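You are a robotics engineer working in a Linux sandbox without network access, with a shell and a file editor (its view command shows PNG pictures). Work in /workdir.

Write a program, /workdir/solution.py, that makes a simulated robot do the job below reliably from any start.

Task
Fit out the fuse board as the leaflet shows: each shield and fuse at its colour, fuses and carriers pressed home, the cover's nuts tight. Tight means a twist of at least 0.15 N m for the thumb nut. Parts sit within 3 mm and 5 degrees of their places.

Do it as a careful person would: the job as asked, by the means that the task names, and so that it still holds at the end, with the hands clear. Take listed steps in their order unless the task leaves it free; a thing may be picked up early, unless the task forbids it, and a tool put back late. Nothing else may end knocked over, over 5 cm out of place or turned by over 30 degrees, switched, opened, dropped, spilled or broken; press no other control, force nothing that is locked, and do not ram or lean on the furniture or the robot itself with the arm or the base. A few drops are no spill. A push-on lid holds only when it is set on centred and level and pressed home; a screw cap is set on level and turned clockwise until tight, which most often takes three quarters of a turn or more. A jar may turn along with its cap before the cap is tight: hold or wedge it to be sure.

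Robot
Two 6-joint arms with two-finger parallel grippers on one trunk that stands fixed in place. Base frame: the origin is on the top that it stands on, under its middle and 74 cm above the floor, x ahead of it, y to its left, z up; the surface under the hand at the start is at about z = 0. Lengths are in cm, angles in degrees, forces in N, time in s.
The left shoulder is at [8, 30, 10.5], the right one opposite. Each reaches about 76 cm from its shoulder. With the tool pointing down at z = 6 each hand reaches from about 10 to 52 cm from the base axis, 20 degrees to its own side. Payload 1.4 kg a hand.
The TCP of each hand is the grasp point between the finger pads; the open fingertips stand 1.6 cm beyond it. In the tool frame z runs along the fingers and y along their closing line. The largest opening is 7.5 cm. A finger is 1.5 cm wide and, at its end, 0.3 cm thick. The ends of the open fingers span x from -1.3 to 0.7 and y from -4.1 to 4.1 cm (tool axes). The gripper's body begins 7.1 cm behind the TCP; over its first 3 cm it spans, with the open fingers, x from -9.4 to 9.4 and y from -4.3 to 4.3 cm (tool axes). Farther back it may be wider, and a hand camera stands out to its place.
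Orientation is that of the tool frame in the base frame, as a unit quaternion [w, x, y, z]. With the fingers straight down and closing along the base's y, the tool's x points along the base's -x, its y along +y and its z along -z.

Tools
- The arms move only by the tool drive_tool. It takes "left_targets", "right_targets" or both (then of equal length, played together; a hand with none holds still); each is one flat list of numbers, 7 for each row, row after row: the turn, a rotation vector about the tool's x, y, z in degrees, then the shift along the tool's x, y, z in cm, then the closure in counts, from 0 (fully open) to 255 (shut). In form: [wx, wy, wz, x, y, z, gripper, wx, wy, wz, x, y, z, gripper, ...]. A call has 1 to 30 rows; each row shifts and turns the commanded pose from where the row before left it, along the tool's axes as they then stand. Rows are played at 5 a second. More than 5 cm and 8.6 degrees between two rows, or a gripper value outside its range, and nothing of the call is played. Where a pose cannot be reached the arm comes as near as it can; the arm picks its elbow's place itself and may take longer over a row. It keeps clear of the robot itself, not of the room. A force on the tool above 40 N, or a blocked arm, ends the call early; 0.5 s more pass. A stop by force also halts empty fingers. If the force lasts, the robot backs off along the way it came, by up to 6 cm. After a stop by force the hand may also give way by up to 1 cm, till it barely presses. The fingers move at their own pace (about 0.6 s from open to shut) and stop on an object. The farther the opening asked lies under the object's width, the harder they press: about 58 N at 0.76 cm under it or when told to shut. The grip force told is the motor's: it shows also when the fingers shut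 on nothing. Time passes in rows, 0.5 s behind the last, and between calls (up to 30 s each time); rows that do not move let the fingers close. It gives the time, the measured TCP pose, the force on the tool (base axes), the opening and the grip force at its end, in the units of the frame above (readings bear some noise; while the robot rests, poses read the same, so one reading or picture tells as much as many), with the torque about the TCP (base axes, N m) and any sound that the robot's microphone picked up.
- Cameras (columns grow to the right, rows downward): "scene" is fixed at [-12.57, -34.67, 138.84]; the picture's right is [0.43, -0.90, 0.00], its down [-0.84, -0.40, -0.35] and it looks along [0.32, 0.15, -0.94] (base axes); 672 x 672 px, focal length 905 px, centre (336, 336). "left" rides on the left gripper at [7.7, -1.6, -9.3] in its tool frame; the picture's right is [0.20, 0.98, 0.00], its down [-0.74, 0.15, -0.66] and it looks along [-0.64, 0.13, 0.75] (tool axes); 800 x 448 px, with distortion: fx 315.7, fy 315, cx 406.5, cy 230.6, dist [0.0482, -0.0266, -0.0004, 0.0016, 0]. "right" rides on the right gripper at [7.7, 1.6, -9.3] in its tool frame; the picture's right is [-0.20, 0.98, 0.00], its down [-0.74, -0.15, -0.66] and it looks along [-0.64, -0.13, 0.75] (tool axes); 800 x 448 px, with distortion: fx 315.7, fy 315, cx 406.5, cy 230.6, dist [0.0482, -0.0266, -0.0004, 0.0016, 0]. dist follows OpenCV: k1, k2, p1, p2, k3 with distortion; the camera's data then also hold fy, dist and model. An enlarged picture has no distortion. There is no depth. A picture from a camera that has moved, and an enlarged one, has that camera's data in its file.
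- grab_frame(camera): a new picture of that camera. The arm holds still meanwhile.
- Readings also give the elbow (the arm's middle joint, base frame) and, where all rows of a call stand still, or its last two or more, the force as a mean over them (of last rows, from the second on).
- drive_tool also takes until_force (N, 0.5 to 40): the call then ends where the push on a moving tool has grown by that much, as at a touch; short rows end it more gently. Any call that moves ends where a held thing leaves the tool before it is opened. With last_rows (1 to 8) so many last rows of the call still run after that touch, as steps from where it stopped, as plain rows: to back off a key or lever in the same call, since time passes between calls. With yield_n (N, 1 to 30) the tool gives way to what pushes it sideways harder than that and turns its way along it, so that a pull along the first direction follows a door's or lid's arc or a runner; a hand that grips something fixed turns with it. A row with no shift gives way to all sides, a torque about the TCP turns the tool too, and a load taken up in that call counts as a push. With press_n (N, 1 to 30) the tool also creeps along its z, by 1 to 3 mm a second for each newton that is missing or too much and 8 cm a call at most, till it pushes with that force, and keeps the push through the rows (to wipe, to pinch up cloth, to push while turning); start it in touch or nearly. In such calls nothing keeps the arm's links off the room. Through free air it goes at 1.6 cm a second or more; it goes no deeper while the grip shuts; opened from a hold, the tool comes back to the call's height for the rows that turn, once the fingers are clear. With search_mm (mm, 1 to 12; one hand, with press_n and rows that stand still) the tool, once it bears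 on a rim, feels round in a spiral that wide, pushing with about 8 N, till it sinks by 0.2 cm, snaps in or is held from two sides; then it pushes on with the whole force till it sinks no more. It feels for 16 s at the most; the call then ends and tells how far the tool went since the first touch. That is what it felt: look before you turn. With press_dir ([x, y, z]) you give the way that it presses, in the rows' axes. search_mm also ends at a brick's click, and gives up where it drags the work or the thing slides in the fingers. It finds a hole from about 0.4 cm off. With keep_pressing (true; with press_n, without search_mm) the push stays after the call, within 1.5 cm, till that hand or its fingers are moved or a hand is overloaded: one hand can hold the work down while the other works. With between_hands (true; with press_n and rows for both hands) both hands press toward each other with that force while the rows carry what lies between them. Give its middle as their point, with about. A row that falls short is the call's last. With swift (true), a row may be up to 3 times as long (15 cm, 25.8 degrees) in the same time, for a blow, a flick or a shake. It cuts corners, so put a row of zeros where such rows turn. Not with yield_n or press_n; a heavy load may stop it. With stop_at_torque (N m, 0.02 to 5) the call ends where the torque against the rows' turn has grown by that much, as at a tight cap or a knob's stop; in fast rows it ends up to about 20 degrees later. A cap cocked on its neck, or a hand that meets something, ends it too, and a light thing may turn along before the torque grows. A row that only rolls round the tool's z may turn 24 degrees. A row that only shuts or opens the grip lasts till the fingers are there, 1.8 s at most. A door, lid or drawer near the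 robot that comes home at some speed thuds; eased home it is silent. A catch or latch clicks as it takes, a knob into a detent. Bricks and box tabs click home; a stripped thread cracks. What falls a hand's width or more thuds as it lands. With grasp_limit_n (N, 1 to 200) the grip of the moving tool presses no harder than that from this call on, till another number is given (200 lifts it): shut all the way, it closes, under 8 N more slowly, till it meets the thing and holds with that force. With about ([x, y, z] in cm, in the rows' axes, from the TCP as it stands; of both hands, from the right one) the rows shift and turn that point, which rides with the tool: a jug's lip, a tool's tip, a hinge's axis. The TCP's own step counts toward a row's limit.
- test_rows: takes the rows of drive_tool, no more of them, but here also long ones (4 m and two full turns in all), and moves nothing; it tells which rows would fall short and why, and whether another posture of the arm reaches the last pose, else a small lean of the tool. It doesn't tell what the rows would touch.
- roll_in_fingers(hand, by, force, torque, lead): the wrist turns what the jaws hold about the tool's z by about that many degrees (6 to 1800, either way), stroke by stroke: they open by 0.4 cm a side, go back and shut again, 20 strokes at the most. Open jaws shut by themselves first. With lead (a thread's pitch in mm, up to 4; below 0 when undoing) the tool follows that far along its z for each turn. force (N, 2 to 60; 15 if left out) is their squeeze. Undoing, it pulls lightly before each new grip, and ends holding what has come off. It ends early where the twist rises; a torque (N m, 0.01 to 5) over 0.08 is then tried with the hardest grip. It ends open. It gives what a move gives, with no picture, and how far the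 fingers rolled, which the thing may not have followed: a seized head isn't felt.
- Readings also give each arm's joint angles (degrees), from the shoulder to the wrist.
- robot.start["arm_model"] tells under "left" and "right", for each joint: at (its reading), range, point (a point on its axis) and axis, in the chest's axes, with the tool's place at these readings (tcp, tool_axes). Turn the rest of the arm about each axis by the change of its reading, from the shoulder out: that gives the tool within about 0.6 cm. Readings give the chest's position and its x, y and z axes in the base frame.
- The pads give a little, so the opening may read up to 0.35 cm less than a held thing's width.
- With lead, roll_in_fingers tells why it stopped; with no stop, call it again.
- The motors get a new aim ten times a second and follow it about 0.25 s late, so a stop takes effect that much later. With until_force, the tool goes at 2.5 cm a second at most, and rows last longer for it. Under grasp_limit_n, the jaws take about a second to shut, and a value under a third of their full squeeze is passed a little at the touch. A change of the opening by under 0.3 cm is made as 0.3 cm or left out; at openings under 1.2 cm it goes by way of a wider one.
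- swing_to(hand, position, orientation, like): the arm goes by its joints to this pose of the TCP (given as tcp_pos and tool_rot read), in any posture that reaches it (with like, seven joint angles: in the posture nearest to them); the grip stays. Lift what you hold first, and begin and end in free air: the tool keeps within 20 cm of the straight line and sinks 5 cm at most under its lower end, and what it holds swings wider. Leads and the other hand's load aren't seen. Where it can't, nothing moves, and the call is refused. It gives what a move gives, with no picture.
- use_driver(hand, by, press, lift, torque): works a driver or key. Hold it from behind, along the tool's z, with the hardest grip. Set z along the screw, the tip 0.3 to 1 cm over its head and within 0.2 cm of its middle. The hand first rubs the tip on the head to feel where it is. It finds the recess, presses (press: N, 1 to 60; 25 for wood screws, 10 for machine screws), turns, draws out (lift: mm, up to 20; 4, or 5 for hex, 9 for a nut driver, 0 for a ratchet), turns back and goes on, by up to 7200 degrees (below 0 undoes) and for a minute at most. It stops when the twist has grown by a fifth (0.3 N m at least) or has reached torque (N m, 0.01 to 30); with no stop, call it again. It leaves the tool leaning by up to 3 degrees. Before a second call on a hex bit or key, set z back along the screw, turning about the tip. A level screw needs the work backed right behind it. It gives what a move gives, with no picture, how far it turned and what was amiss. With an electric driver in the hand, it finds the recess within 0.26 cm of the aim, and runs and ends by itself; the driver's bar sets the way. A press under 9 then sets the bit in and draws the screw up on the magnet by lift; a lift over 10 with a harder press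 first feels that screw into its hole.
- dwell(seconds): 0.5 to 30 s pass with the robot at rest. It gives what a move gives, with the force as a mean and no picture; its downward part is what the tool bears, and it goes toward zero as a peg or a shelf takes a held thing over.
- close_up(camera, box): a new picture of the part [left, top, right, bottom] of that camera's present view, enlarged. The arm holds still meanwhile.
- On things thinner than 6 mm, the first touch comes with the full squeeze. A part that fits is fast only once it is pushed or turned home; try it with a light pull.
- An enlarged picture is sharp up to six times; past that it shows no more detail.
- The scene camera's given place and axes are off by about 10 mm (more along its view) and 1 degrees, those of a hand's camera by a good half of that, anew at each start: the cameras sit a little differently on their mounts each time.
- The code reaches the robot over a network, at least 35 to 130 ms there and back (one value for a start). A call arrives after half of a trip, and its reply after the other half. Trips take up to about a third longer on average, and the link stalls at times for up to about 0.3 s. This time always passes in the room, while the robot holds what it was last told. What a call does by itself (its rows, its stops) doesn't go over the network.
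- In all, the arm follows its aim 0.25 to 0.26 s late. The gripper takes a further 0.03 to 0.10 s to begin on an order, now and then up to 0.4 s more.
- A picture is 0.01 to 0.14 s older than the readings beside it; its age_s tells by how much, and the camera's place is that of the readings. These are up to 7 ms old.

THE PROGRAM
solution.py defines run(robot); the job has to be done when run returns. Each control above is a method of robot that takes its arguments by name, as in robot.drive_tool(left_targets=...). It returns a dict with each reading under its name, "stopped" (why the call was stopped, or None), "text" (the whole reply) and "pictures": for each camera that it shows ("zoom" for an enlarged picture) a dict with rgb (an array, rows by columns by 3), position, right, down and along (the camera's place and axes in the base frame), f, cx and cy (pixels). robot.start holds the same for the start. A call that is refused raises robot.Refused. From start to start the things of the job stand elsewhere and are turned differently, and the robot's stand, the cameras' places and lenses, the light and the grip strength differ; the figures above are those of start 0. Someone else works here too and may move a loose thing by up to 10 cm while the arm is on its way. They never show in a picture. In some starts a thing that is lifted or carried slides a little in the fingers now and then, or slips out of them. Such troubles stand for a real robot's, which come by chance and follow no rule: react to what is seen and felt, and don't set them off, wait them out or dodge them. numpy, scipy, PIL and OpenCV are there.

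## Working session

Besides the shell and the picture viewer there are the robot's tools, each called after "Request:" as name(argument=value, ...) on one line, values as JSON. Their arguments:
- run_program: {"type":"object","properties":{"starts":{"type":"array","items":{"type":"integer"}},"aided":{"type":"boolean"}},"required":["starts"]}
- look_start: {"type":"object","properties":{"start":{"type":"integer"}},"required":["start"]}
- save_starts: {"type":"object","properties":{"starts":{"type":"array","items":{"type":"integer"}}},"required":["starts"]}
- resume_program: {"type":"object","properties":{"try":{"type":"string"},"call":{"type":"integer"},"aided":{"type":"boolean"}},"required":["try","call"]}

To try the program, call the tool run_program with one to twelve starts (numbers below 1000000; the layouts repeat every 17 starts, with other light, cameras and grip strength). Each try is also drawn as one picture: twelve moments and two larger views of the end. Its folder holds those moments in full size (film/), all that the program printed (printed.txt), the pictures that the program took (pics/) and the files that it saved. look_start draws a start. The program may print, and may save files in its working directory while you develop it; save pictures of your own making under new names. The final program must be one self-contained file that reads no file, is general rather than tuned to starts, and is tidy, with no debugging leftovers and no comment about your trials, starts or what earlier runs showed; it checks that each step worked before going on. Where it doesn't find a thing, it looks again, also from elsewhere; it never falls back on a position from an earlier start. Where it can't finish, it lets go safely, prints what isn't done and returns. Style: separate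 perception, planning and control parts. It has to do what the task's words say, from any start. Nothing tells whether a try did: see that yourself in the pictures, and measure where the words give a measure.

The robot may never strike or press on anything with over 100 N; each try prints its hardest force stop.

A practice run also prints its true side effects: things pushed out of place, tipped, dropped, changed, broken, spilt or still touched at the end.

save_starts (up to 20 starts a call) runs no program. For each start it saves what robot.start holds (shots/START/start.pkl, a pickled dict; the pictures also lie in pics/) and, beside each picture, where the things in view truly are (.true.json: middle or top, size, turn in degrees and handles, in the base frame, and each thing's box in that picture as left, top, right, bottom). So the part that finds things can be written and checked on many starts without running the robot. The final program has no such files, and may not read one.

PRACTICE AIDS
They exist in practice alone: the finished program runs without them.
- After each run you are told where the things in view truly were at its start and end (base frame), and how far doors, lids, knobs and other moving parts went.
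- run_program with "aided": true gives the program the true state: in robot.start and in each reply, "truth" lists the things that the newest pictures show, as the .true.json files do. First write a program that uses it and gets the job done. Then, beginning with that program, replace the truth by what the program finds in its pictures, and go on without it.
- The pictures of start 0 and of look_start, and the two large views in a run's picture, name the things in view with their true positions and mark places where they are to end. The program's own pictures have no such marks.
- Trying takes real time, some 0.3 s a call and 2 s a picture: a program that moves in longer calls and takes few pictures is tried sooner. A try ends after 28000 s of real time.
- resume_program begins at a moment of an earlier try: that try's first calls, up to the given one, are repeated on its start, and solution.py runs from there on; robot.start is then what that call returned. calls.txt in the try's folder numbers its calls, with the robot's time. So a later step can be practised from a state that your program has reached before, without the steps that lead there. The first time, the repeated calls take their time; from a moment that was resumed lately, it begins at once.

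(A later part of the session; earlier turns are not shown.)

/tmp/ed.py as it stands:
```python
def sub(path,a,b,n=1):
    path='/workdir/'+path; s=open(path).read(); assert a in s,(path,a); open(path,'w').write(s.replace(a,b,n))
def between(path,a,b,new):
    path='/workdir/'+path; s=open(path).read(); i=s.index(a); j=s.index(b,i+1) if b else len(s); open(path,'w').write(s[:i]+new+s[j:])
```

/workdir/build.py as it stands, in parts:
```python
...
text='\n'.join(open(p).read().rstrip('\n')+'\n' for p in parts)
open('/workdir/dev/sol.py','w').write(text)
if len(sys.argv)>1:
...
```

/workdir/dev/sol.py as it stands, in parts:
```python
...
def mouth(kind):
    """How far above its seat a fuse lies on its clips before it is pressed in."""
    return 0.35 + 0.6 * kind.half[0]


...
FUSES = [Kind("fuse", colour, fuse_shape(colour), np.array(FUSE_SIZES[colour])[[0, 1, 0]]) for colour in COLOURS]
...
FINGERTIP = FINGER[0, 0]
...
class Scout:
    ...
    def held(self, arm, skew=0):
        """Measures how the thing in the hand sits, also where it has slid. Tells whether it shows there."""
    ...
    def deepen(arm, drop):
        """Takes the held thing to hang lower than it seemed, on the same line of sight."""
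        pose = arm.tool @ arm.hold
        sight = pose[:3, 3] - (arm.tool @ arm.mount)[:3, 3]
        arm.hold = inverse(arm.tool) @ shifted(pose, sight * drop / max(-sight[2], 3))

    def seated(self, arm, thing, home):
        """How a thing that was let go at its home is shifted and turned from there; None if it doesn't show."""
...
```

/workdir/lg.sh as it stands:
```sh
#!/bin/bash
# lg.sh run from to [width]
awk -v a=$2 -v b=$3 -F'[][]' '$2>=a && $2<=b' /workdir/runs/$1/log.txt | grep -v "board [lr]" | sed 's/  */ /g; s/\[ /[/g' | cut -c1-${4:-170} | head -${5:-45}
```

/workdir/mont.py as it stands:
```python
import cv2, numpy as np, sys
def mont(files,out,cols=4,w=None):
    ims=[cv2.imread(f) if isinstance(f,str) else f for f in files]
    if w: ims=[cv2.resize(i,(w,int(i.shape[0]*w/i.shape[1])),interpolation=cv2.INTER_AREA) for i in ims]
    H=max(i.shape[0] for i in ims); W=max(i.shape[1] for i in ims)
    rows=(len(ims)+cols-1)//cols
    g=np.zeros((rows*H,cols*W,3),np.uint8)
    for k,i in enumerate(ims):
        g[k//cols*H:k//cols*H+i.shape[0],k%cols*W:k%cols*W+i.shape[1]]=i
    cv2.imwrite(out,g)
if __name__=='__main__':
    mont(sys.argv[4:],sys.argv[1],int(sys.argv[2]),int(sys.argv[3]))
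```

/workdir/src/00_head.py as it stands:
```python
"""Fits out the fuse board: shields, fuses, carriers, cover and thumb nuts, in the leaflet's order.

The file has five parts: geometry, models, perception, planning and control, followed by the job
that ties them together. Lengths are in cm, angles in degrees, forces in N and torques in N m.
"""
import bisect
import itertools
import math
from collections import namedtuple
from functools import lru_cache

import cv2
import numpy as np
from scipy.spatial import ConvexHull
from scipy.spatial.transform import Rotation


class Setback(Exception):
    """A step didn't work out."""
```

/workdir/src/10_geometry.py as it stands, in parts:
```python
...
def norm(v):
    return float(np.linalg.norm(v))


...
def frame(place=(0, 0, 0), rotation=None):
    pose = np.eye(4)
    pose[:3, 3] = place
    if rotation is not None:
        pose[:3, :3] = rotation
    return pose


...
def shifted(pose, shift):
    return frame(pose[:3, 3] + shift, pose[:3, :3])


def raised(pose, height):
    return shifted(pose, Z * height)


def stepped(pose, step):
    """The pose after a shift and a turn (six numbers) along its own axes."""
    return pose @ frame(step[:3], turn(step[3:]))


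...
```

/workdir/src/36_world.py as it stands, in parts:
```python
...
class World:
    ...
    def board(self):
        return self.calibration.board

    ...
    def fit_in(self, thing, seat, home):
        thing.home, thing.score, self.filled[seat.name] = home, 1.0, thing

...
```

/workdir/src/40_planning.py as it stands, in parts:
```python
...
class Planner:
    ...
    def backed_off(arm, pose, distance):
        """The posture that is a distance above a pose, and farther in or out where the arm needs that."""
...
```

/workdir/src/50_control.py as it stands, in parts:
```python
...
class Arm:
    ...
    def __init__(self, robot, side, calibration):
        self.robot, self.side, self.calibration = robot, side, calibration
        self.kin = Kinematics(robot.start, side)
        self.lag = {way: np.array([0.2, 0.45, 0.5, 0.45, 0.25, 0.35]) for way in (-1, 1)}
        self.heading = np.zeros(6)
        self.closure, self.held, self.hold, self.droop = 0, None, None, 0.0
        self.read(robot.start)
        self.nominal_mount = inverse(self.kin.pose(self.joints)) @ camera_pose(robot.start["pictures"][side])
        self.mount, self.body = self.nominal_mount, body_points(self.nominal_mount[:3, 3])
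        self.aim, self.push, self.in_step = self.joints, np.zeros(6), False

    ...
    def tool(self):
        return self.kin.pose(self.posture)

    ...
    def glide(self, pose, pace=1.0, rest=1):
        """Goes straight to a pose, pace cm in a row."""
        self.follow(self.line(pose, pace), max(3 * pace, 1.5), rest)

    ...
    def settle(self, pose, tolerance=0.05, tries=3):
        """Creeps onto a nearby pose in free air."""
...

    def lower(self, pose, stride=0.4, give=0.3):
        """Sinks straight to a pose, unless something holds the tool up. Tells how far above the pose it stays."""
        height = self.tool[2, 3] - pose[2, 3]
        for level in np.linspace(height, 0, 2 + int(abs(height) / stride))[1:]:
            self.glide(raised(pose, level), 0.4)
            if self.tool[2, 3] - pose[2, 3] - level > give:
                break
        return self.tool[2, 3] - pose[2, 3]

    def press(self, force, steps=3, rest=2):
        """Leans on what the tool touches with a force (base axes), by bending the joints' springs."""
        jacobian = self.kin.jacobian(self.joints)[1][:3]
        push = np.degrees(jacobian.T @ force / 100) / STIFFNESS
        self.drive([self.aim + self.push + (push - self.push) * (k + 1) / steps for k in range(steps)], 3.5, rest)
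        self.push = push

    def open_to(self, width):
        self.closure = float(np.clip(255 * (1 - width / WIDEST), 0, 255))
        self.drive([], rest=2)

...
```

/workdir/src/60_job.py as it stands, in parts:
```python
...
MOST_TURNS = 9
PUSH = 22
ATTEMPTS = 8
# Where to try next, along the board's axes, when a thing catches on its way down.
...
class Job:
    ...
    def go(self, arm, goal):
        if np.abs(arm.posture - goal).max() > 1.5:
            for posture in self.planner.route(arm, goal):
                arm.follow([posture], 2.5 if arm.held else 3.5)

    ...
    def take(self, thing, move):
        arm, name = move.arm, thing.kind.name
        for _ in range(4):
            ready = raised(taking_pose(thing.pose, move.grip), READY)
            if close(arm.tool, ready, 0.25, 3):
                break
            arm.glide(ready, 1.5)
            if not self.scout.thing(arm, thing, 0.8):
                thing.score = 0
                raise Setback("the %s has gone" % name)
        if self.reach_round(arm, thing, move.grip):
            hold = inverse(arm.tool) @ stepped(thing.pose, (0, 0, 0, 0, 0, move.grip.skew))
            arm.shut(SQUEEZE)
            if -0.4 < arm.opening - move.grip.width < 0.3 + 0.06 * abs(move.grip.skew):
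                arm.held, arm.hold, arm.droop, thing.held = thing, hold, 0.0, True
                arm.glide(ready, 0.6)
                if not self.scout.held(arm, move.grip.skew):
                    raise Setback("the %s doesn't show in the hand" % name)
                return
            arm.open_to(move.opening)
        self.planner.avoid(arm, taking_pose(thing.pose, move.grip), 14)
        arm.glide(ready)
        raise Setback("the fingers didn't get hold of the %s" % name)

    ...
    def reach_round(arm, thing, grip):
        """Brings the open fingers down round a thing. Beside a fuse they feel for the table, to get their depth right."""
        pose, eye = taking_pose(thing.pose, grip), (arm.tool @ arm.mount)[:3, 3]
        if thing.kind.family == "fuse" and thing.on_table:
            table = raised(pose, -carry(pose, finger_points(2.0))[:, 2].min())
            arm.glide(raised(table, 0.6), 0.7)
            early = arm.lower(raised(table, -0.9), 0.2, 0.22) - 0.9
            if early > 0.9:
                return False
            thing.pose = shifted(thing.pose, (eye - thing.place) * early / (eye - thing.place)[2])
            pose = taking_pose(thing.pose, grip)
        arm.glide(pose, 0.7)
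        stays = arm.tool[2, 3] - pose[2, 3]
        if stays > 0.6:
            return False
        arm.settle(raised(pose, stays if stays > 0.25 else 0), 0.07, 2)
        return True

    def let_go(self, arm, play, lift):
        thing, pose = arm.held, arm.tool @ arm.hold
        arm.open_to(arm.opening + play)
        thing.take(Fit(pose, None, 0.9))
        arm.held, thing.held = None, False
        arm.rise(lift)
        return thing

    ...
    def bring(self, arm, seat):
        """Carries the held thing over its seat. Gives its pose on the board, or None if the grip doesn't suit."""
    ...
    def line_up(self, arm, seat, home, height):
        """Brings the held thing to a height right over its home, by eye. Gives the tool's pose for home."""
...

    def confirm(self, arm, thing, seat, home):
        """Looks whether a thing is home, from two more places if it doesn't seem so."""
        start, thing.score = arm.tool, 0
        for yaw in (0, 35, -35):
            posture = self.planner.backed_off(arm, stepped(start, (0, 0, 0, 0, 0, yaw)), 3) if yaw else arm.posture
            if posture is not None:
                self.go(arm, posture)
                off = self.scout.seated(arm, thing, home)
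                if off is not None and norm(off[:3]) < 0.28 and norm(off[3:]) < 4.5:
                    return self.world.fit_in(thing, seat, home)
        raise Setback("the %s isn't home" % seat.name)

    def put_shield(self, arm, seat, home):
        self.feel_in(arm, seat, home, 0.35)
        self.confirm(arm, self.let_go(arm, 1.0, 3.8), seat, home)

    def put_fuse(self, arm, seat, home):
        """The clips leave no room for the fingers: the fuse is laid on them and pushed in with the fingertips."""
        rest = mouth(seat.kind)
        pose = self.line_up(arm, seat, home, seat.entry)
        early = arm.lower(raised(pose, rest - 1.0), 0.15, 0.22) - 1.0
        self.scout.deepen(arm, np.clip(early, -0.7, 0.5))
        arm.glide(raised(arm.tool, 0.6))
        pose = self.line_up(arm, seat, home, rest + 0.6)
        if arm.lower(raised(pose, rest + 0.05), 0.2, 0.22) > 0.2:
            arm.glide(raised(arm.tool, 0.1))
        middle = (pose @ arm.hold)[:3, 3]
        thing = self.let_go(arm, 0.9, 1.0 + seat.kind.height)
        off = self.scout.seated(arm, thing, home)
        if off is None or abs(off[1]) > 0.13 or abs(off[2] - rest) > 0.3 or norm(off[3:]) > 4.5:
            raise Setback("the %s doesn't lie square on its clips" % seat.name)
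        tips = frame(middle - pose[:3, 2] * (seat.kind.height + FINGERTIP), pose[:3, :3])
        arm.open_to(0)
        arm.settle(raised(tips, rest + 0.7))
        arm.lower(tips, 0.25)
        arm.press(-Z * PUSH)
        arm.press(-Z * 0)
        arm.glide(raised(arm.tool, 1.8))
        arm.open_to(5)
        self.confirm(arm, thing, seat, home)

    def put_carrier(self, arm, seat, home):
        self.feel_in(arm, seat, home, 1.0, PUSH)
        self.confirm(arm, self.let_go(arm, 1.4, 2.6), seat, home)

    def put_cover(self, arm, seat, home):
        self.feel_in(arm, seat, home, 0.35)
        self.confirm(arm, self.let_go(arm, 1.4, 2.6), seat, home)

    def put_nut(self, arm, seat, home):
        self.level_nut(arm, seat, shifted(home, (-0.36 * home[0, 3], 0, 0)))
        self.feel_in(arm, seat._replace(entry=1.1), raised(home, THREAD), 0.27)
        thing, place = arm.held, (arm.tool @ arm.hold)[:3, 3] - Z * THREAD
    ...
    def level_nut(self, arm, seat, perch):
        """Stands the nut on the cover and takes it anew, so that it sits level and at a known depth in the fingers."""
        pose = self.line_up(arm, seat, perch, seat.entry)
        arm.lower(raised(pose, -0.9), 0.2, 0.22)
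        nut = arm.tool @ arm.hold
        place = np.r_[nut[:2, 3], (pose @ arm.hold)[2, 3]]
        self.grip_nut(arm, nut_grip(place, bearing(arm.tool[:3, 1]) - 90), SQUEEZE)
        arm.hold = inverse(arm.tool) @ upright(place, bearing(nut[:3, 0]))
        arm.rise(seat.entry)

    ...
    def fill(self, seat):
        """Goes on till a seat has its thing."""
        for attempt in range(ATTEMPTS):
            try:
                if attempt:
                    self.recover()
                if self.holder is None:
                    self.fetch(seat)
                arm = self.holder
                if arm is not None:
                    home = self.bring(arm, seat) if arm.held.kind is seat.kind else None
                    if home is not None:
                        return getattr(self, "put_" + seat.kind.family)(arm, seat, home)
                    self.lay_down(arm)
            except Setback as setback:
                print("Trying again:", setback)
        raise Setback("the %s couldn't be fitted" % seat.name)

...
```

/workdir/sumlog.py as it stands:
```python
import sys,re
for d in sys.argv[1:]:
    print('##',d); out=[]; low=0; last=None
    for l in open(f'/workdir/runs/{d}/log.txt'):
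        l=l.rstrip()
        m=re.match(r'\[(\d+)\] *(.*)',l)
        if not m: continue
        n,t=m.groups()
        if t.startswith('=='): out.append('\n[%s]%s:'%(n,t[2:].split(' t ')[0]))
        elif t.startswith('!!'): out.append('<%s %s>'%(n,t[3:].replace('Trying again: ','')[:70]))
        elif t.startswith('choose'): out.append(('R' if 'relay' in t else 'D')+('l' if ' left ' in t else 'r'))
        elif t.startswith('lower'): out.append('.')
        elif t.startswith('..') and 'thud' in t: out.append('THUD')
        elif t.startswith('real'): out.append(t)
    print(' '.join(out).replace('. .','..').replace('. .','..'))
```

View /workdir/v/a.png

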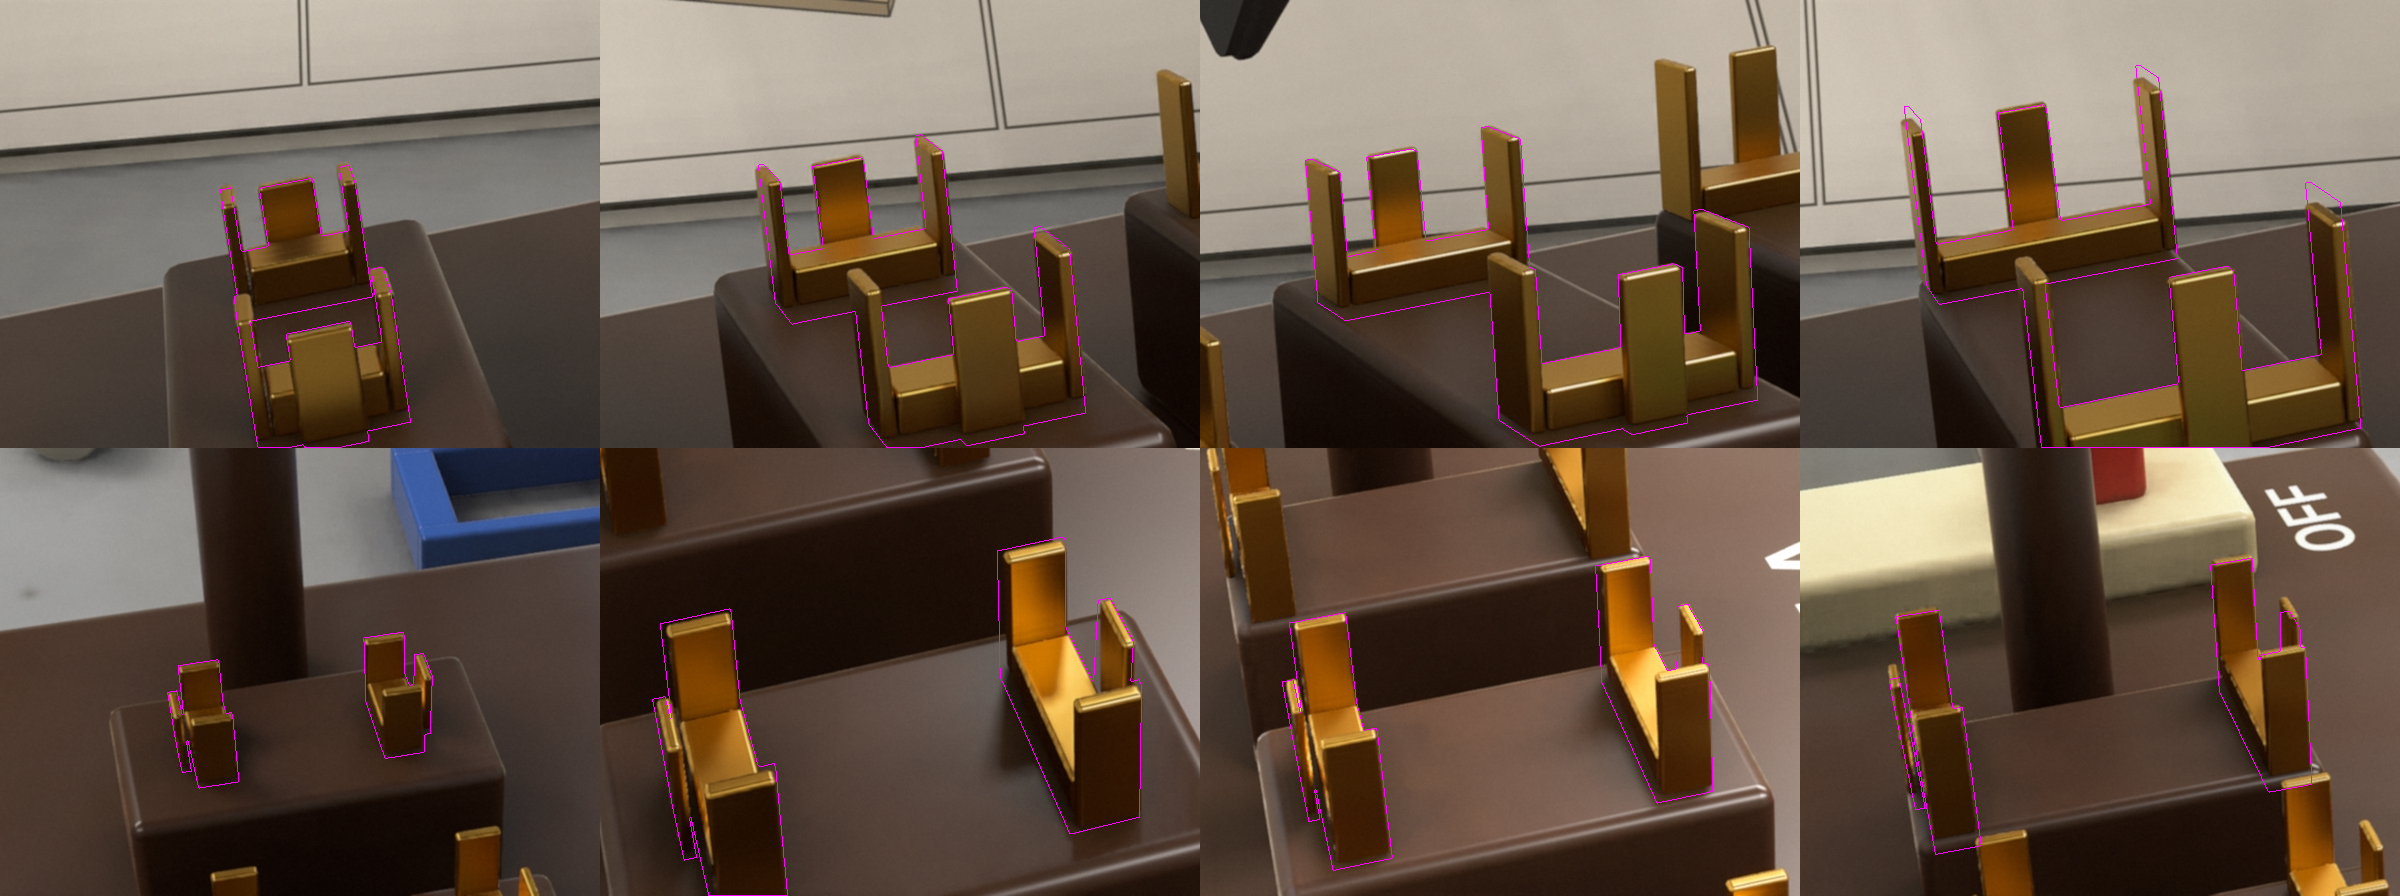

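```bash
cd /workdir; ./lg.sh 037_start30 210 218 150 8;  ./lg.sh 037_start30 445 473 150 20; ./lg.sh 037_start30 758 774 150 20; ./lg.sh 037_start21 249 266 150 20; ./lg.sh 037_start21 591 606; D=runs/037_start30/dbg; python3 mont.py v/a.png 3 530 $(ls $D/*push* | head -7) $D/0456* $D/0473*
```

```text
[215] lower 0.71 z 8.62 F [0.5 -0.2 4.3]
[216] press z 8.15 F [-0.79 -0.58 22.93]
[218] press z 8.34 F [-0.3 0.02 3.16]
[218] ## white 0 0 z 0.01 -0.45 -0.26 at [0.07 0.06] [-0.04 -0. ] [([32.5, -24.9, 6.6], 90.0, 170, [6.2, 7.0])]
[445] held r 0.95 [32.34 -23.93 7.31] slope 4.6 yaw -88.7 grip [0.14 -0.09 1.47 -7.17 -6.3 -176.73] w 2.21
[451] lower -0.00 z 8.51 F [0.2 -1.1 0.9]
[456] seated r 0.83 [32.37 -24.08 6.96] slope 0.3 yaw -89.3 
[456] >> seated white fuse [0. 0.04 0.5 -0.17 0. 0. ] [([32.5, -24.9, 7.0], 90.0, 168, [6.6, 7.3])]
[466] lower 0.39 z 8.76 F [1.3 -0.9 4.5]
[467] press z 8.32 F [0.22 -2.54 23.13]
[468] press z 8.70 F [-0.65 0.1 1.85]
[473] seated r 0.78 [32.33 -24.04 6.72] slope 3.5 yaw -89.5 
[473] >> seated white fuse [0. 0.04 0.25 3.3 -0. -0. ] [([32.6, -24.9, 6.7], 91.0, 152, [6.3, 7.2])]
[473] == red fuse
[473] choose red fuse [20.48 8.89 0.64] right cost 0.1 open 4.5 skew 0 lean 0 direct
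[758] seated r 0.77 [32.99 -30.61 7.47] slope 0.5 yaw -88.8 
[758] >> seated red fuse [-0. 0.02 0.7 -0.46 -0. -0. ] [([32.5, -31.7, 7.4], -90.0, 2, [6.8, 8.1])]
[767] lower 0.55 z 9.56 F [0.3 -1.6 5.1]
[768] press z 8.91 F [-0.36 -0.78 21. ]
[769] press z 9.06 F [-0.3 -0.96 1.63]
[774] seated r 0.68 [32.97 -30.61 6.8 ] slope 0.4 yaw -88.7 
[774] >> seated red fuse [-0. 0.01 0.05 0.35 0. 0. ] [([32.5, -31.7, 6.8], -90.0, 1, [6.2, 7.4])]
[249] seated r 0.76 [30.92 -8.28 7.22] slope 0.6 yaw -90.0 
[249] >> seated blue fuse [-0. -0.04 0.58 -0.51 -0. 0. ] [([32.4, -8.3, 7.2], 90.0, 10, [6.7, 7.8])]
[259] lower 0.45 z 9.21 F [1.3 0.6 6. ]
[260] press z 8.45 F [0.64 -0.84 21.81]
[261] press z 8.79 F [1.09 0.23 2.86]
[266] seated r 0.74 [30.9 -8.25 6.64] slope 0.2 yaw -90.1 
[266] >> seated blue fuse [0. -0.03 0.01 -0.19 0. 0. ] [([32.5, -8.3, 6.7], 90.0, 0, [6.2, 7.2])]
[266] == green fuse
[266] choose green fuse [30.24 13.08 0.83] right cost 0.9 open 5.1 skew 0 lean 15 direct
[591] seated r 0.74 [30.92 -15.08 7.67] slope 0.1 yaw -90.2 
[591] >> seated green fuse [-0. 0.02 0.72 -0.1 -0. 0. ] [([32.5, -15.1, 7.7], -90.0, 16, [6.7, 8.7])]
[599] lower 0.57 z 9.99 F [0.3 0.8 4.1]
[600] press z 9.11 F [-0.31 -0.08 19.89]
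[601] press z 9.44 F [-0.81 -0.21 0.56]
[606] seated r 0.70 [30.85 -15.02 6.96] slope 2.9 yaw -90.0 
[606] >> seated green fuse [-0. -0.03 0. -2.92 -0. 0. ] [([32.5, -15.1, 7.0], -90.0, 27, [5.9, 8.1])]
```

View /workdir/v/a.png

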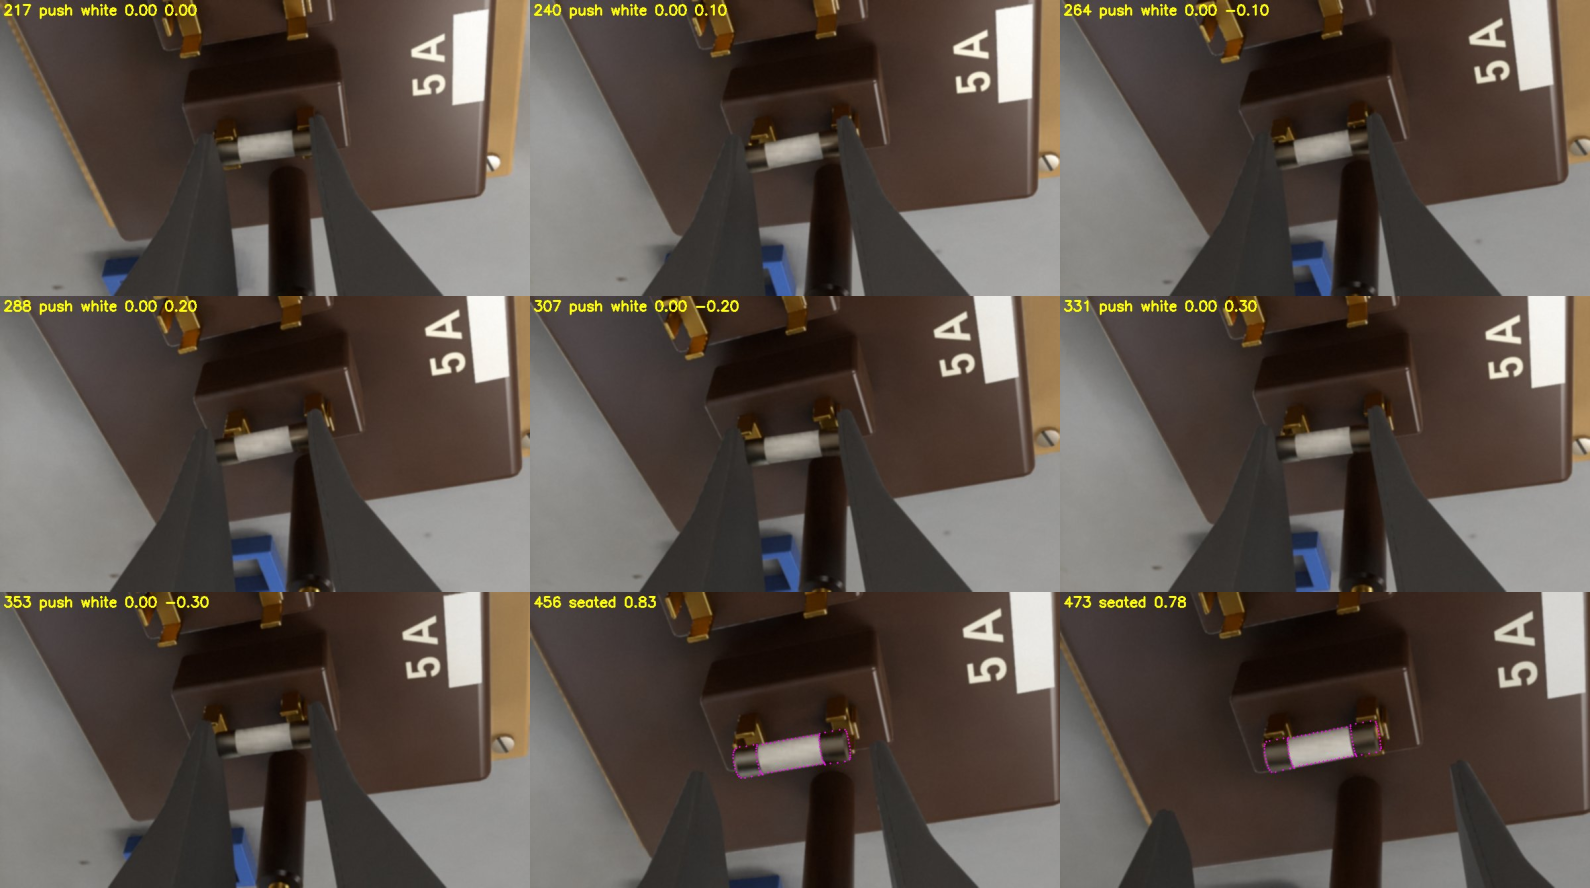

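```bash
cd /workdir; python3 - <<'E'
import sys; sys.path.insert(0,'/workdir/dev')
from ed import *
H='src/00_head.py'; W='src/36_world.py'; P='src/40_planning.py'; C='src/50_control.py'; J='src/60_job.py'; G='src/10_geometry.py'
between(C,'''    def lower(self''','''    def press(self''','''    def lower(self, pose, stride=0.35, give=0.38):
        """Sinks straight to a pose, unless something holds the tool up. Tells how far above the pose it stays."""
        height = self.tool[2, 3] - pose[2, 3]
        for level in np.linspace(height, 0, 2 + int(abs(height) / stride))[1:]:
            self.glide(raised(pose, level), 0.4)
            before, height = height, self.tool[2, 3] - pose[2, 3]
            if height - level > give and before - height < 0.4 * stride:
                break
        return height

''')
sub(C,'def press(self, force, steps=3, rest=2):','def press(self, force, steps=5):')
sub(C,'for k in range(steps)], 3.5, rest)','for k in range(steps)], 3.5, 2)')
sub(C,'''self.closure, self.held, self.hold, self.droop = 0, None, None, 0.0''','''self.closure, self.held, self.hold, self.droop, self.tries = 0, None, None, 0.0, 0''')
sub(J,'''arm.held, arm.hold, arm.droop, thing.held = thing, hold, 0.0, True''','''arm.held, arm.hold, arm.droop, arm.tries, thing.held = thing, hold, 0.0, 0, True''')
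sub(J,'''            early = arm.lower(raised(table, -0.9), 0.2, 0.22) - 0.9''','''            early = arm.lower(raised(table, -1.5), give=0.55) - 1.5''')
sub(J,'''        arm.lower(raised(pose, -0.9), 0.2, 0.22)''','''        arm.lower(raised(pose, -1.1), 0.25)''')
between(J,'''    def confirm(self''','''    def put_shield(''','''    def is_home(self, arm, thing, home):
        """Looks whether a thing is home, from two more places if it doesn't seem so."""
        start, thing.score = arm.tool, 0
        for yaw in (0, 35, -35):
            posture = self.planner.backed_off(arm, stepped(start, (0, 0, 0, 0, 0, yaw)), 3) if yaw else arm.posture
            if posture is not None:
                self.go(arm, posture)
                off = self.scout.seated(arm, thing, home)
                if off is not None and norm(off[:3]) < (0.15 if thing.kind in FUSES else 0.28) and norm(off[3:]) < 4.5:
                    return True
        return False

    def confirm(self, arm, thing, seat, home):
        if not self.is_home(arm, thing, home):
            raise Setback("the %s isn't home" % seat.name)
        self.world.fit_in(thing, seat, home)

''')
between(J,'''    def put_fuse(self''','''    def put_carrier(''','''    def put_fuse(self, arm, seat, home):
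        """The clips leave no room for the fingers: the fuse is started in them and pushed home with the fingertips."""
        self.start_fuse(arm, seat, home)
        start, middle = arm.tool, (arm.tool @ arm.hold)[:3, 3]
        tips = frame(middle - start[:3, 2] * (seat.kind.height + FINGERTIP), start[:3, :3])
        thing = self.let_go(arm, 0.9, 0.9 + seat.kind.height)
        for force in (PUSH, HARD_PUSH):
            arm.glide(raised(tips, 0.8))
            arm.open_to(0)
            arm.settle(raised(tips, 0.15))
            arm.press(-Z * force)
            arm.press(-Z * 0)
            arm.glide(raised(arm.tool, 1.8))
            arm.open_to(5)
            if self.is_home(arm, thing, home):
                return self.world.fit_in(thing, seat, home)
        raise Setback("the %s isn't home" % seat.name)

    def start_fuse(self, arm, seat, home):
        """Feels for the top of the clips, then pushes the held fuse in till the fingertips meet them."""
        top = mouth(seat.kind)
        pose = self.line_up(arm, seat, home, seat.entry)
        self.scout.deepen(arm, np.clip(arm.lower(raised(pose, top - 1.2), 0.2) - 1.2, -0.7, 0.5))
        for along in (0, 0, 0.1, -0.1):
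            arm.glide(raised(arm.tool, 0.7), 0.4)
            aim = shifted(self.line_up(arm, seat, home, top + 0.55), self.world.board[:3, 1] * along)
            for height in (0.3, 0.1):
                arm.settle(raised(aim, top + height), 0.035)
            arm.press(-Z * PUSH)
            arm.press(-Z * 2)
            off = self.scout.seated(arm, arm.held, home)
            if off is not None and off[2] < top - 0.2:
                return
        raise Setback("the %s won't start in its clips" % seat.name)

''')
sub(J,'PUSH = 22\nATTEMPTS = 8','PUSH, HARD_PUSH = 22, 30\nATTEMPTS = 12')
sub(J,'''                    home = self.bring(arm, seat) if arm.held.kind is seat.kind else None
''','''                    arm.tries += 1
                    home = self.bring(arm, seat) if arm.held.kind is seat.kind and arm.tries <= 2 else None
''')
E
python3 build.py e_full; python3 lint.py
```

```text
(no output)
```

Request:
run_program(starts=[38,39,42,43], aided=true)

```text
start 38: the program ran to its end; ended at 1022 s after 920 calls; force stops 1, the hardest at 40 N; side effects: none; picture: runs/038_start38/film.png
truly, at the start (base frame, cm): white fuse shield middle [37.0, 20.0, 0.5], turned -86.0 degrees; blue fuse shield middle [46.9, 3.4, 0.5], turned 11.0 degrees; red fuse shield middle [28.9, 30.9, 0.5], turned 111.0 degrees; green fuse shield middle [45.8, 18.0, 0.5], turned 103.0 degrees; fuse cover middle [47.8, -39.5, 2.6], turned -6.0 degrees; white cartridge fuse middle [39.0, 8.6, 0.3], turned -123.0 degrees; blue cartridge fuse middle [20.9, 2.3, 0.5], turned 51.0 degrees; red cartridge fuse middle [46.0, 24.5, 0.6], turned 113.0 degrees; green cartridge fuse middle [31.8, 13.0, 0.8], turned 140.0 degrees; fuse carrier middle [38.8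, -31.3, 1.6], turned -80.0 degrees; fuse carrier middle [16.1, -31.2, 1.6], turned -117.0 degrees; fuse carrier middle [28.1, -36.3, 1.6], turned 92.0 degrees; fuse carrier middle [36.2, -51.1, 1.6], turned -69.0 degrees; thumb nut middle [36.0, 37.7, 0.7], turned -173.0 degrees; thumb nut middle [14.9, 28.1, 0.7], turned 17.0 degrees; fuse rest middle [26.0, 15.0, 1.2], turned -90.0 degrees
truly, at the end (base frame, cm): white fuse shield middle [32.5, -4.8, 4.7], turned -90.0 degrees; blue fuse shield middle [32.4, -8.2, 4.7], turned -90.0 degrees; red fuse shield middle [32.4, -11.6, 4.7], turned 90.0 degrees; green fuse shield middle [32.4, -15.1, 4.7], turned 89.0 degrees; fuse cover middle [47.8, -39.5, 2.6], turned -6.0 degrees; white cartridge fuse middle [32.4, -4.9, 6.5], turned 90.0 degrees; blue cartridge fuse middle [32.5, -8.3, 6.7], turned 90.0 degrees; red cartridge fuse middle [32.5, -11.7, 6.8], turned 90.0 degrees; green cartridge fuse middle [32.5, -15.1, 7.0], turned -90.0 degrees; fuse carrier middle [32.6, -4.8, 10.6], turned -90.0 degrees; fuse carrier middle [32.5, -4.9, 7.4], turned 90.0 degrees; fuse carrier middle [29.2, -47.6, 1.4], turned -158.0 degrees; thumb nut middle [36.0, 37.7, 0.7], turned -173.0 degrees; thumb nut middle [14.9, 28.1, 0.7], turned 17.0 degrees; fuse rest middle [26.0, 15.0, 1.2], turned -90.0 degrees
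14 setbacks; [920] !! Not done: white carrier, blue carrier, red carrier, green carrier, cover, left nut, right nut

start 39: the program ran to its end; ended at 572 s after 510 calls; force stops 0; side effects: fuse rest tipped; fuse rest is still touched; picture: runs/038_start39/film.png
truly, at the start (base frame, cm): white fuse shield middle [41.7, 1.1, 0.5], turned -74.0 degrees; blue fuse shield middle [44.9, -11.3, 0.5], turned -84.0 degrees; red fuse shield middle [40.5, 7.7, 0.5], turned -161.0 degrees; green fuse shield middle [36.5, -6.8, 0.5], turned 15.0 degrees; fuse cover middle [36.8, -59.2, 2.6], turned -117.0 degrees; white cartridge fuse middle [26.2, 1.7, 1.3], turned -75.0 degrees; blue cartridge fuse middle [37.4, -12.3, 0.5], turned 134.0 degrees; red cartridge fuse middle [9.5, -10.0, 0.6], turned 16.0 degrees; green cartridge fuse middle [26.0, -6.8, 2.1], turned -90.0 degrees; fuse carrier middle [19.5, -49.5, 1.6], turned -14.0 degrees; fuse carrier middle [12.9, -45.8, 1.6], turned -53.0 degrees; fuse carrier middle [13.1, -61.3, 1.6], turned 148.0 degrees; fuse carrier middle [33.0, -75.3, 1.6], turned -174.0 degrees; thumb nut middle [23.8, 14.2, 0.7], turned -111.0 degrees; thumb nut middle [16.2, 8.0, 0.7], turned -128.0 degrees; fuse board leaflet middle [57.1, -36.5, 13.3], turned -89.0 degrees
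truly, at the end (base frame, cm): white fuse shield middle [32.5, -24.9, 4.7], turned 90.0 degrees; blue fuse shield middle [32.5, -28.4, 4.7], turned 90.0 degrees; red fuse shield middle [32.4, -31.8, 4.7], turned 90.0 degrees; green fuse shield middle [32.5, -35.2, 4.7], turned 90.0 degrees; fuse cover middle [36.8, -59.2, 2.6], turned -117.0 degrees; white cartridge fuse middle [31.4, -22.5, 4.5], turned -129.0 degrees; blue cartridge fuse middle [37.4, -12.3, 0.5], turned 134.0 degrees; red cartridge fuse middle [9.5, -10.0, 0.6], turned 16.0 degrees; green cartridge fuse middle [41.6, -28.1, 0.8], turned 0.0 degrees; fuse carrier middle [19.5, -49.5, 1.6], turned -14.0 degrees; fuse carrier middle [13.1, -61.3, 1.6], turned 148.0 degrees; fuse carrier middle [33.0, -75.3, 1.6], turned -174.0 degrees; thumb nut middle [23.8, 14.2, 0.7], turned -111.0 degrees; thumb nut middle [16.2, 8.0, 0.7], turned -128.0 degrees; fuse rest middle [16.6, -51.6, 15.5], turned 12.0 degrees
12 setbacks; [510] !! Not done: white fuse, blue fuse, red fuse, green fuse, white carrier, blue carrier, red carrier, green carrier, cover, left nut, right nut

start 42: the program ran to its end; ended at 1167 s after 1285 calls; force stops 1, the hardest at 40 N; side effects: none; picture: runs/038_start42/film.png
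truly, at the start (base frame, cm): white fuse shield middle [37.3, 28.9, 0.5], turned -93.0 degrees; blue fuse shield middle [34.8, 17.7, 0.5], turned -4.0 degrees; red fuse shield middle [48.9, 38.5, 0.5], turned 80.0 degrees; green fuse shield middle [44.0, 24.8, 0.5], turned -176.0 degrees; fuse cover middle [30.5, -33.4, 2.6], turned -88.0 degrees; white cartridge fuse middle [18.2, 32.3, 0.3], turned -171.0 degrees; blue cartridge fuse middle [16.4, 13.0, 1.1], turned -45.0 degrees; red cartridge fuse middle [24.0, 28.3, 1.2], turned -30.0 degrees; green cartridge fuse middle [32.3, 23.5, 0.8], turned -107.0 degrees; fuse carrier middle [18.9, -11.2, 1.6], turned -116.0 degrees; fuse carrier middle [21.2, -18.1, 1.6], turned 180.0 degrees; fuse carrier middle [22.1, -36.4, 1.6], turned -126.0 degrees; thumb nut middle [33.6, 51.0, 0.7], turned 85.0 degrees; thumb nut middle [14.0, 35.6, 0.7], turned 23.0 degrees; fuse rest middle [21.8, 19.7, 1.2], turned -117.0 degrees; fuse board leaflet middle [57.4, -3.7, 13.3], turned -82.0 degrees
truly, at the end (base frame, cm): white fuse shield middle [32.5, 5.2, 4.7], turned -90.0 degrees; blue fuse shield middle [32.5, 1.7, 4.7], turned -90.0 degrees; red fuse shield middle [32.4, -1.7, 4.7], turned -90.0 degrees; green fuse shield middle [32.5, -5.0, 4.7], turned 90.0 degrees; fuse cover middle [30.5, -33.4, 2.6], turned -88.0 degrees; white cartridge fuse middle [34.1, 31.8, 0.3], turned 82.0 degrees; red cartridge fuse middle [24.0, 28.3, 1.2], turned -30.0 degrees; green cartridge fuse middle [32.3, 23.5, 0.8], turned -107.0 degrees; fuse carrier middle [18.9, -11.2, 1.6], turned -116.0 degrees; fuse carrier middle [21.2, -18.1, 1.6], turned 180.0 degrees; fuse carrier middle [22.1, -36.4, 1.6], turned -126.0 degrees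; fuse carrier middle [14.5, -45.6, 1.6], turned -7.0 degrees; thumb nut middle [33.6, 51.0, 0.7], turned 85.0 degrees; thumb nut middle [14.0, 35.6, 0.7], turned 23.0 degrees; fuse rest middle [21.8, 19.7, 1.2], turned -117.0 degrees
9 setbacks; [1285] !! Not done: white fuse, blue fuse, red fuse, green fuse, white carrier, blue carrier, red carrier, green carrier, cover, left nut, right nut

start 43: the program ran to its end; ended at 2001 s after 1590 calls; force stops 0; side effects: none; picture: runs/038_start43/film.png
truly, at the start (base frame, cm): white fuse shield middle [46.6, 39.5, 0.5], turned 18.0 degrees; blue fuse shield middle [42.3, 30.9, 0.5], turned -71.0 degrees; red fuse shield middle [43.1, 48.4, 0.5], turned -178.0 degrees; green fuse shield middle [38.2, 41.5, 0.5], turned -6.0 degrees; fuse cover middle [38.0, -18.5, 2.6], turned 117.0 degrees; white cartridge fuse middle [23.7, 45.4, 0.3], turned 135.0 degrees; blue cartridge fuse middle [20.1, 23.1, 0.5], turned -171.0 degrees; red cartridge fuse middle [13.7, 45.5, 0.6], turned -56.0 degrees; green cartridge fuse middle [31.4, 34.8, 0.8], turned -130.0 degrees; fuse carrier middle [24.5, -14.5, 1.6], turned -6.0 degrees; fuse carrier middle [26.5, -22.7, 1.6], turned 174.0 degrees; fuse carrier middle [7.9, -15.5, 1.6], turned 83.0 degrees; fuse carrier middle [30.1, -43.4, 1.6], turned 36.0 degrees; thumb nut middle [28.2, 49.6, 0.7], turned -150.0 degrees; thumb nut middle [14.1, 35.3, 0.7], turned -70.0 degrees; fuse rest middle [26.0, 35.0, 1.2], turned -90.0 degrees
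truly, at the end (base frame, cm): blue fuse shield middle [32.6, 11.8, 4.7], turned -90.0 degrees; red fuse shield middle [32.5, 8.3, 4.7], turned 90.0 degrees; green fuse shield middle [32.5, 4.8, 4.7], turned -90.0 degrees; fuse cover middle [32.5, 10.0, 8.3], turned 90.0 degrees; white cartridge fuse middle [32.5, 15.1, 6.7], turned -90.0 degrees; green cartridge fuse middle [32.5, 4.9, 7.0], turned 90.0 degrees; fuse carrier middle [32.5, 11.7, 6.8], turned -90.0 degrees; fuse carrier middle [32.5, 4.9, 6.8], turned -90.0 degrees; fuse carrier middle [32.5, 15.1, 6.8], turned 90.0 degrees; fuse carrier middle [32.5, 8.3, 6.8], turned 90.0 degrees; thumb nut middle [32.5, 18.3, 9.8], turned 75.0 degrees; thumb nut middle [32.5, 1.7, 9.8], turned 47.0 degrees; fuse rest middle [26.0, 35.0, 1.2], turned -90.0 degrees
14 setbacks; [1590] !! Not done: right nut
```

```bash
cd /workdir; python3 sumlog.py 038_start38 038_start39 038_start42 038_start43 | cut -c1-900
```

```text
## 038_start38

[56] white shield: Dl . 
[116] blue shield: Dl . 
[182] red shield: Dl . 
[237] green shield: Dl . 
[290] white fuse: Dl .. 
[374] blue fuse: Dr .. 
[454] red fuse: Dl .. <614 the red fuse isn't home> Dr <632 the fingers didn't get hold of the red fuse> Dr . <683 the right arm stopped: stopped in row 7 (right hand): the force on the> . 
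[744] green fuse: Dr .. 
[816] white carrier: Dr <842 the right arm can't reach along a line> . Dr <878 the carrier has left the hand> Dr <907 the carrier has left the hand> Dr <915 the carrier isn't where it was> <916 no hand can take the carrier> <917 no hand can take the carrier> <918 no hand can take the carrier> <919 no hand can take the carrier> <919 no hand can take the carrier> <919 no hand can take the carrier> <919 no hand can take the carrier> <919 Stopped: the white carrier couldn't be fitted> <920 Not done: white carrier, blue carrier, red carrier, green carrier, cov> real 851
## 038_start39

[56] white shield: Dr . 
[104] blue shield: Dr . 
[154] red shield: Dr . 
[205] green shield: Dr . 
[247] white fuse: Dr . <333 the white fuse has left the hand> Dr <391 the white fuse isn't where it was> Rr <401 the white fuse isn't where it was> Rr <457 the right arm didn't get where it was sent> Rr <463 the white fuse isn't where it was> <508 no hand can take the white fuse> <509 no hand can take the white fuse> <509 no hand can take the white fuse> <509 no hand can take the white fuse> <509 no hand can take the white fuse> <509 no hand can take the white fuse> <509 no hand can take the white fuse> <509 Stopped: the white fuse couldn't be fitted> <510 Not done: white fuse, blue fuse, red fuse, green fuse, white carrier, > real 640
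## 038_start42

[56] white shield: Dl . 
[96] blue shield: Dl . 
[139] red shield: Dl . 
[189] green shield: Dl . 
[234] white fuse: Dl <246 the white fuse has gone> Dl .. <385 the white fuse won't start in its clips> . <498 the white fuse won't start in its clips> . Dl .. <642 the white fuse won't start in its clips> . <753 the white fuse won't start in its clips> . Dl .. <910 the white fuse won't start in its clips> . <1017 the left arm stopped: stopped in row 4 (left hand): the force on the t> . Dl .. <1164 the white fuse won't start in its clips> . <1269 the white fuse won't start in its clips> <1269 Stopped: the white fuse couldn't be fitted> . <1285 Not done: white fuse, blue fuse, red fuse, green fuse, white carrier, > real 1031
## 038_start43

[56] white shield: Dl . 
[107] blue shield: Dl . 
[154] red shield: Dl . 
[203] green shield: Dl .. 
[269] white fuse: Dl .. <429 the white fuse won't start in its clips> . <526 the white fuse won't start in its clips> . Dl .. 
[658] blue fuse: Dl .. 
[735] red fuse: Dl .. 
[808] green fuse: Dl .. 
[893] white carrier: Dl . 
[950] blue carrier: Dl . 
[1000] red carrier: Dr . 
[1056] green carrier: Dr .. 
[1133] cover: Dr . 
[1190] left nut: Dl .. 
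[1370] right nut: Rl .. <1582 the left arm stopped: stopped in row 16 (left hand): the held thing le> Rl <1588 no hand can take the nut> <1589 no hand can take the nut> <1589 no hand can take the nut> <1589 no hand can take the nut> <1589 no hand can take the nut> <1589 no hand can take the nut> <1589 no hand can take the nut> <1589 no hand can take the nut> <1589 no hand can take the nut> <1589 no hand can take the nut> <1589 no hand can take the nut> <1589 Stopped: the right nut couldn't be fitted> <1590 Not done: right nut> real 1457
```

```bash
cd /workdir; f(){ ./lg.sh $1 $2 $3 140 300 | grep -E ">>|lower|press|!!|\.\. " | head -$4; }; echo 38; f 038_start38 454 744 34; echo 42; f 038_start42 246 500 30; ./lg.sh 038_start42 246 310 150 20 | grep -E "held|thing|choose"
```

```text
38
[454] >> seated blue fuse [0. -0. 0.02 -0.13 0. 0. ] [([32.5, -8.3, 6.7], 90.0, 0, [6.2, 7.2])]
[475] lower 1.23 z 1.35 F [0.2 -0.5 3.8]
[512] lower 1.05 z 8.83 F [0.1 -0.7 0.9]
[532] press z 8.57 F [1.21 -0.12 18.3 ]
[533] press z 8.90 F [1.11 -1.13 0.68]
[536] >> seated red fuse [-0. -0.03 0.86 -2.11 0. 0. ] [([32.6, -11.9, 7.5], 94.0, 21, [6.7, 8.3])]
[568] press z 8.15 F [-0.47 0.22 19.42]
[569] press z 8.64 F [-1.02 1.92 0.96]
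[572] >> seated red fuse [-0. -0.05 0.48 0.15 -0. 0. ] [([32.5, -11.7, 7.2], 90.0, 21, [6.4, 8.1])]
[580] press z 7.24 F [-0.68 0.65 13.45]
[581] press z 9.34 F [0.47 -0.17 -0.9 ]
[586] >> seated red fuse [0. -0.02 0.32 3.65 -0. -0. ] [([32.5, -11.7, 7.1], 88.0, 34, [6.1, 8.0])]
[590] >> seated red fuse [-0. 0.01 0.31 3.23 -0. -0. ] [([32.5, -11.7, 7.1], 88.0, 34, [6.1, 8.0])]
[594] >> seated red fuse [0. -0.05 0.3 3.08 -0. -0. ] [([32.5, -11.7, 7.1], 88.0, 34, [6.1, 8.0])]
[600] press z 7.06 F [-0.4 0.41 19.94]
[601] press z 9.05 F [1. -1.38 -1.29]
[606] >> seated red fuse [0. -0.05 0.32 1.23 -0. -0. ] [([32.5, -11.7, 7.1], 88.0, 34, [6.1, 8.0])]
[610] >> seated red fuse [0. 0.01 0.32 3.71 -0. 0. ] [([32.5, -11.7, 7.1], 88.0, 34, [6.1, 8.0])]
[614] >> seated red fuse [0. -0.05 0.31 3.32 0. -0. ] [([32.5, -11.7, 7.1], 88.0, 34, [6.1, 8.0])]
[614] !! Trying again: the red fuse isn't home
[632] !! Trying again: the fingers didn't get hold of the red fuse
[669] lower 0.91 z 9.03 F [-0.8 1.9 5.9]
[683] .. drive_tool sound: None stopped: stopped in row 7 (right hand): the force on the tool passed its limit at 40 N (the readings are fro
[683] !! Trying again: the right arm stopped: stopped in row 7 (right hand): the force on the tool passed its limit at 40 N (the readings ar
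[712] lower 1.23 z 9.06 F [-0.7 1.2 4.8]
[726] press z 8.40 F [1.9 0.58 17.6 ]
[727] press z 8.66 F [1.6 0.88 -0.47]
[730] >> seated red fuse [-0. -0.1 0.27 0.31 -0. 0. ] [([32.4, -11.7, 7.0], 84.0, 53, [6.1, 8.0])]
[738] press z 8.77 F [0.4 0.76 15.67]
[739] press z 9.34 F [0.61 0.86 -0.9 ]
[744] >> seated red fuse [-0. -0. 0.01 -0.58 -0. 0. ] [([32.5, -11.7, 6.8], 90.0, 51, [5.9, 7.7])]
42
[246] !! Trying again: the white fuse has gone
[267] lower 1.43 z 1.55 F [0.6 -0.6 11.9]
[295] lower 1.13 z 8.44 F [2. -1.8 4.6]
[309] press z 8.19 F [-0.88 1.23 20.64]
[310] press z 8.38 F [0.4 0.42 1.91]
[313] >> seated white fuse [-0. -0.07 0.4 -1.79 -0. 0. ] [([32.5, 5.1, 6.8], 91.0, 53, [6.4, 7.3])]
[333] press z 8.22 F [1.56 0.55 20.67]
[334] press z 8.44 F [-0.02 2.48 -0.69]
[337] >> seated white fuse [-0. 0.02 0.46 0.92 -0. 0. ] [([32.6, 5.1, 6.9], 97.0, 53, [6.4, 7.4])]
[357] press z 8.24 F [0.79 0.61 19.44]
[358] press z 8.42 F [0.05 0.7 0.84]
[361] >> seated white fuse [0. 0.1 0.47 -3.36 -0. -0. ] [([32.6, 5.1, 6.9], 97.0, 53, [6.4, 7.4])]
[381] press z 8.26 F [0.09 2.47 21.18]
[382] press z 8.44 F [-0.03 1.37 2.53]
[385] >> seated white fuse [-0. -0.1 0.45 -0.88 0. -0. ] [([32.4, 5.1, 6.9], 97.0, 53, [6.4, 7.4])]
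[385] !! Trying again: the white fuse won't start in its clips
[408] lower 1.26 z 8.45 F [2.4 -1.2 7.9]
[428] press z 8.21 F [1.23 -0.25 18.38]
[429] press z 8.40 F [0.13 0.37 -0.72]
[432] >> seated white fuse [-0. -0.01 0.46 -1.7 0. -0. ] [([32.5, 5.1, 6.9], 97.0, 52, [6.4, 7.4])]
[452] press z 8.22 F [2.14 -0.63 20.32]
[453] press z 8.40 F [1.52 -1.2 1.14]
[456] >> seated white fuse [0. -0.1 0.45 -1.1 -0. -0. ] [([32.4, 5.1, 6.9], 96.0, 52, [6.4, 7.4])]
[470] press z 8.23 F [-0.43 2.13 20.63]
[471] press z 8.41 F [-0.99 2.08 0.51]
[474] >> seated white fuse [-0. 0.05 0.47 -1.58 -0. -0. ] [([32.6, 5.1, 6.9], 96.0, 53, [6.4, 7.4])]
[494] press z 8.21 F [1.69 0.98 19.07]
[495] press z 8.41 F [1.5 -0.95 1.88]
[498] >> seated white fuse [0. -0.05 0.49 -2.51 -0. -0. ] [([32.3, 5.1, 7.0], 94.0, 53, [6.5, 7.4])]
[498] !! Trying again: the white fuse won't start in its clips
[255] choose white fuse [26.1 33.26 0.32] left cost 0.2 open 3.9 skew 0 lean 0 direct
[259] thing l 0.93 [26.44 33.29 -0.18] slope 2.9 yaw 7.5 
[262] thing l 0.93 [26.42 33.27 -0.03] slope 3.4 yaw 7.7 
[273] held l 0.94 [26.91 33.38 2.33] slope 0.9 yaw 9.4 grip [-0.07 0.01 1.46 0.01 0.34 -0.34] w 2.20
[280] held l 0.90 [32.47 4.73 8.15] slope 0.2 yaw -91.1 grip [-0.05 0.02 1.46 0.02 0.34 -1.79] w 2.20
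[286] held l 0.90 [32.58 4.57 7.7 ] slope 0.5 yaw -89.8 grip [-0.06 0.02 1.46 0.02 0.34 -1.61] w 2.20
[299] held l 0.91 [32.55 4.58 7.17] slope 0.7 yaw -89.6 grip [-0.01 0.03 1.39 0.02 0.34 -1.75] w 2.20
```

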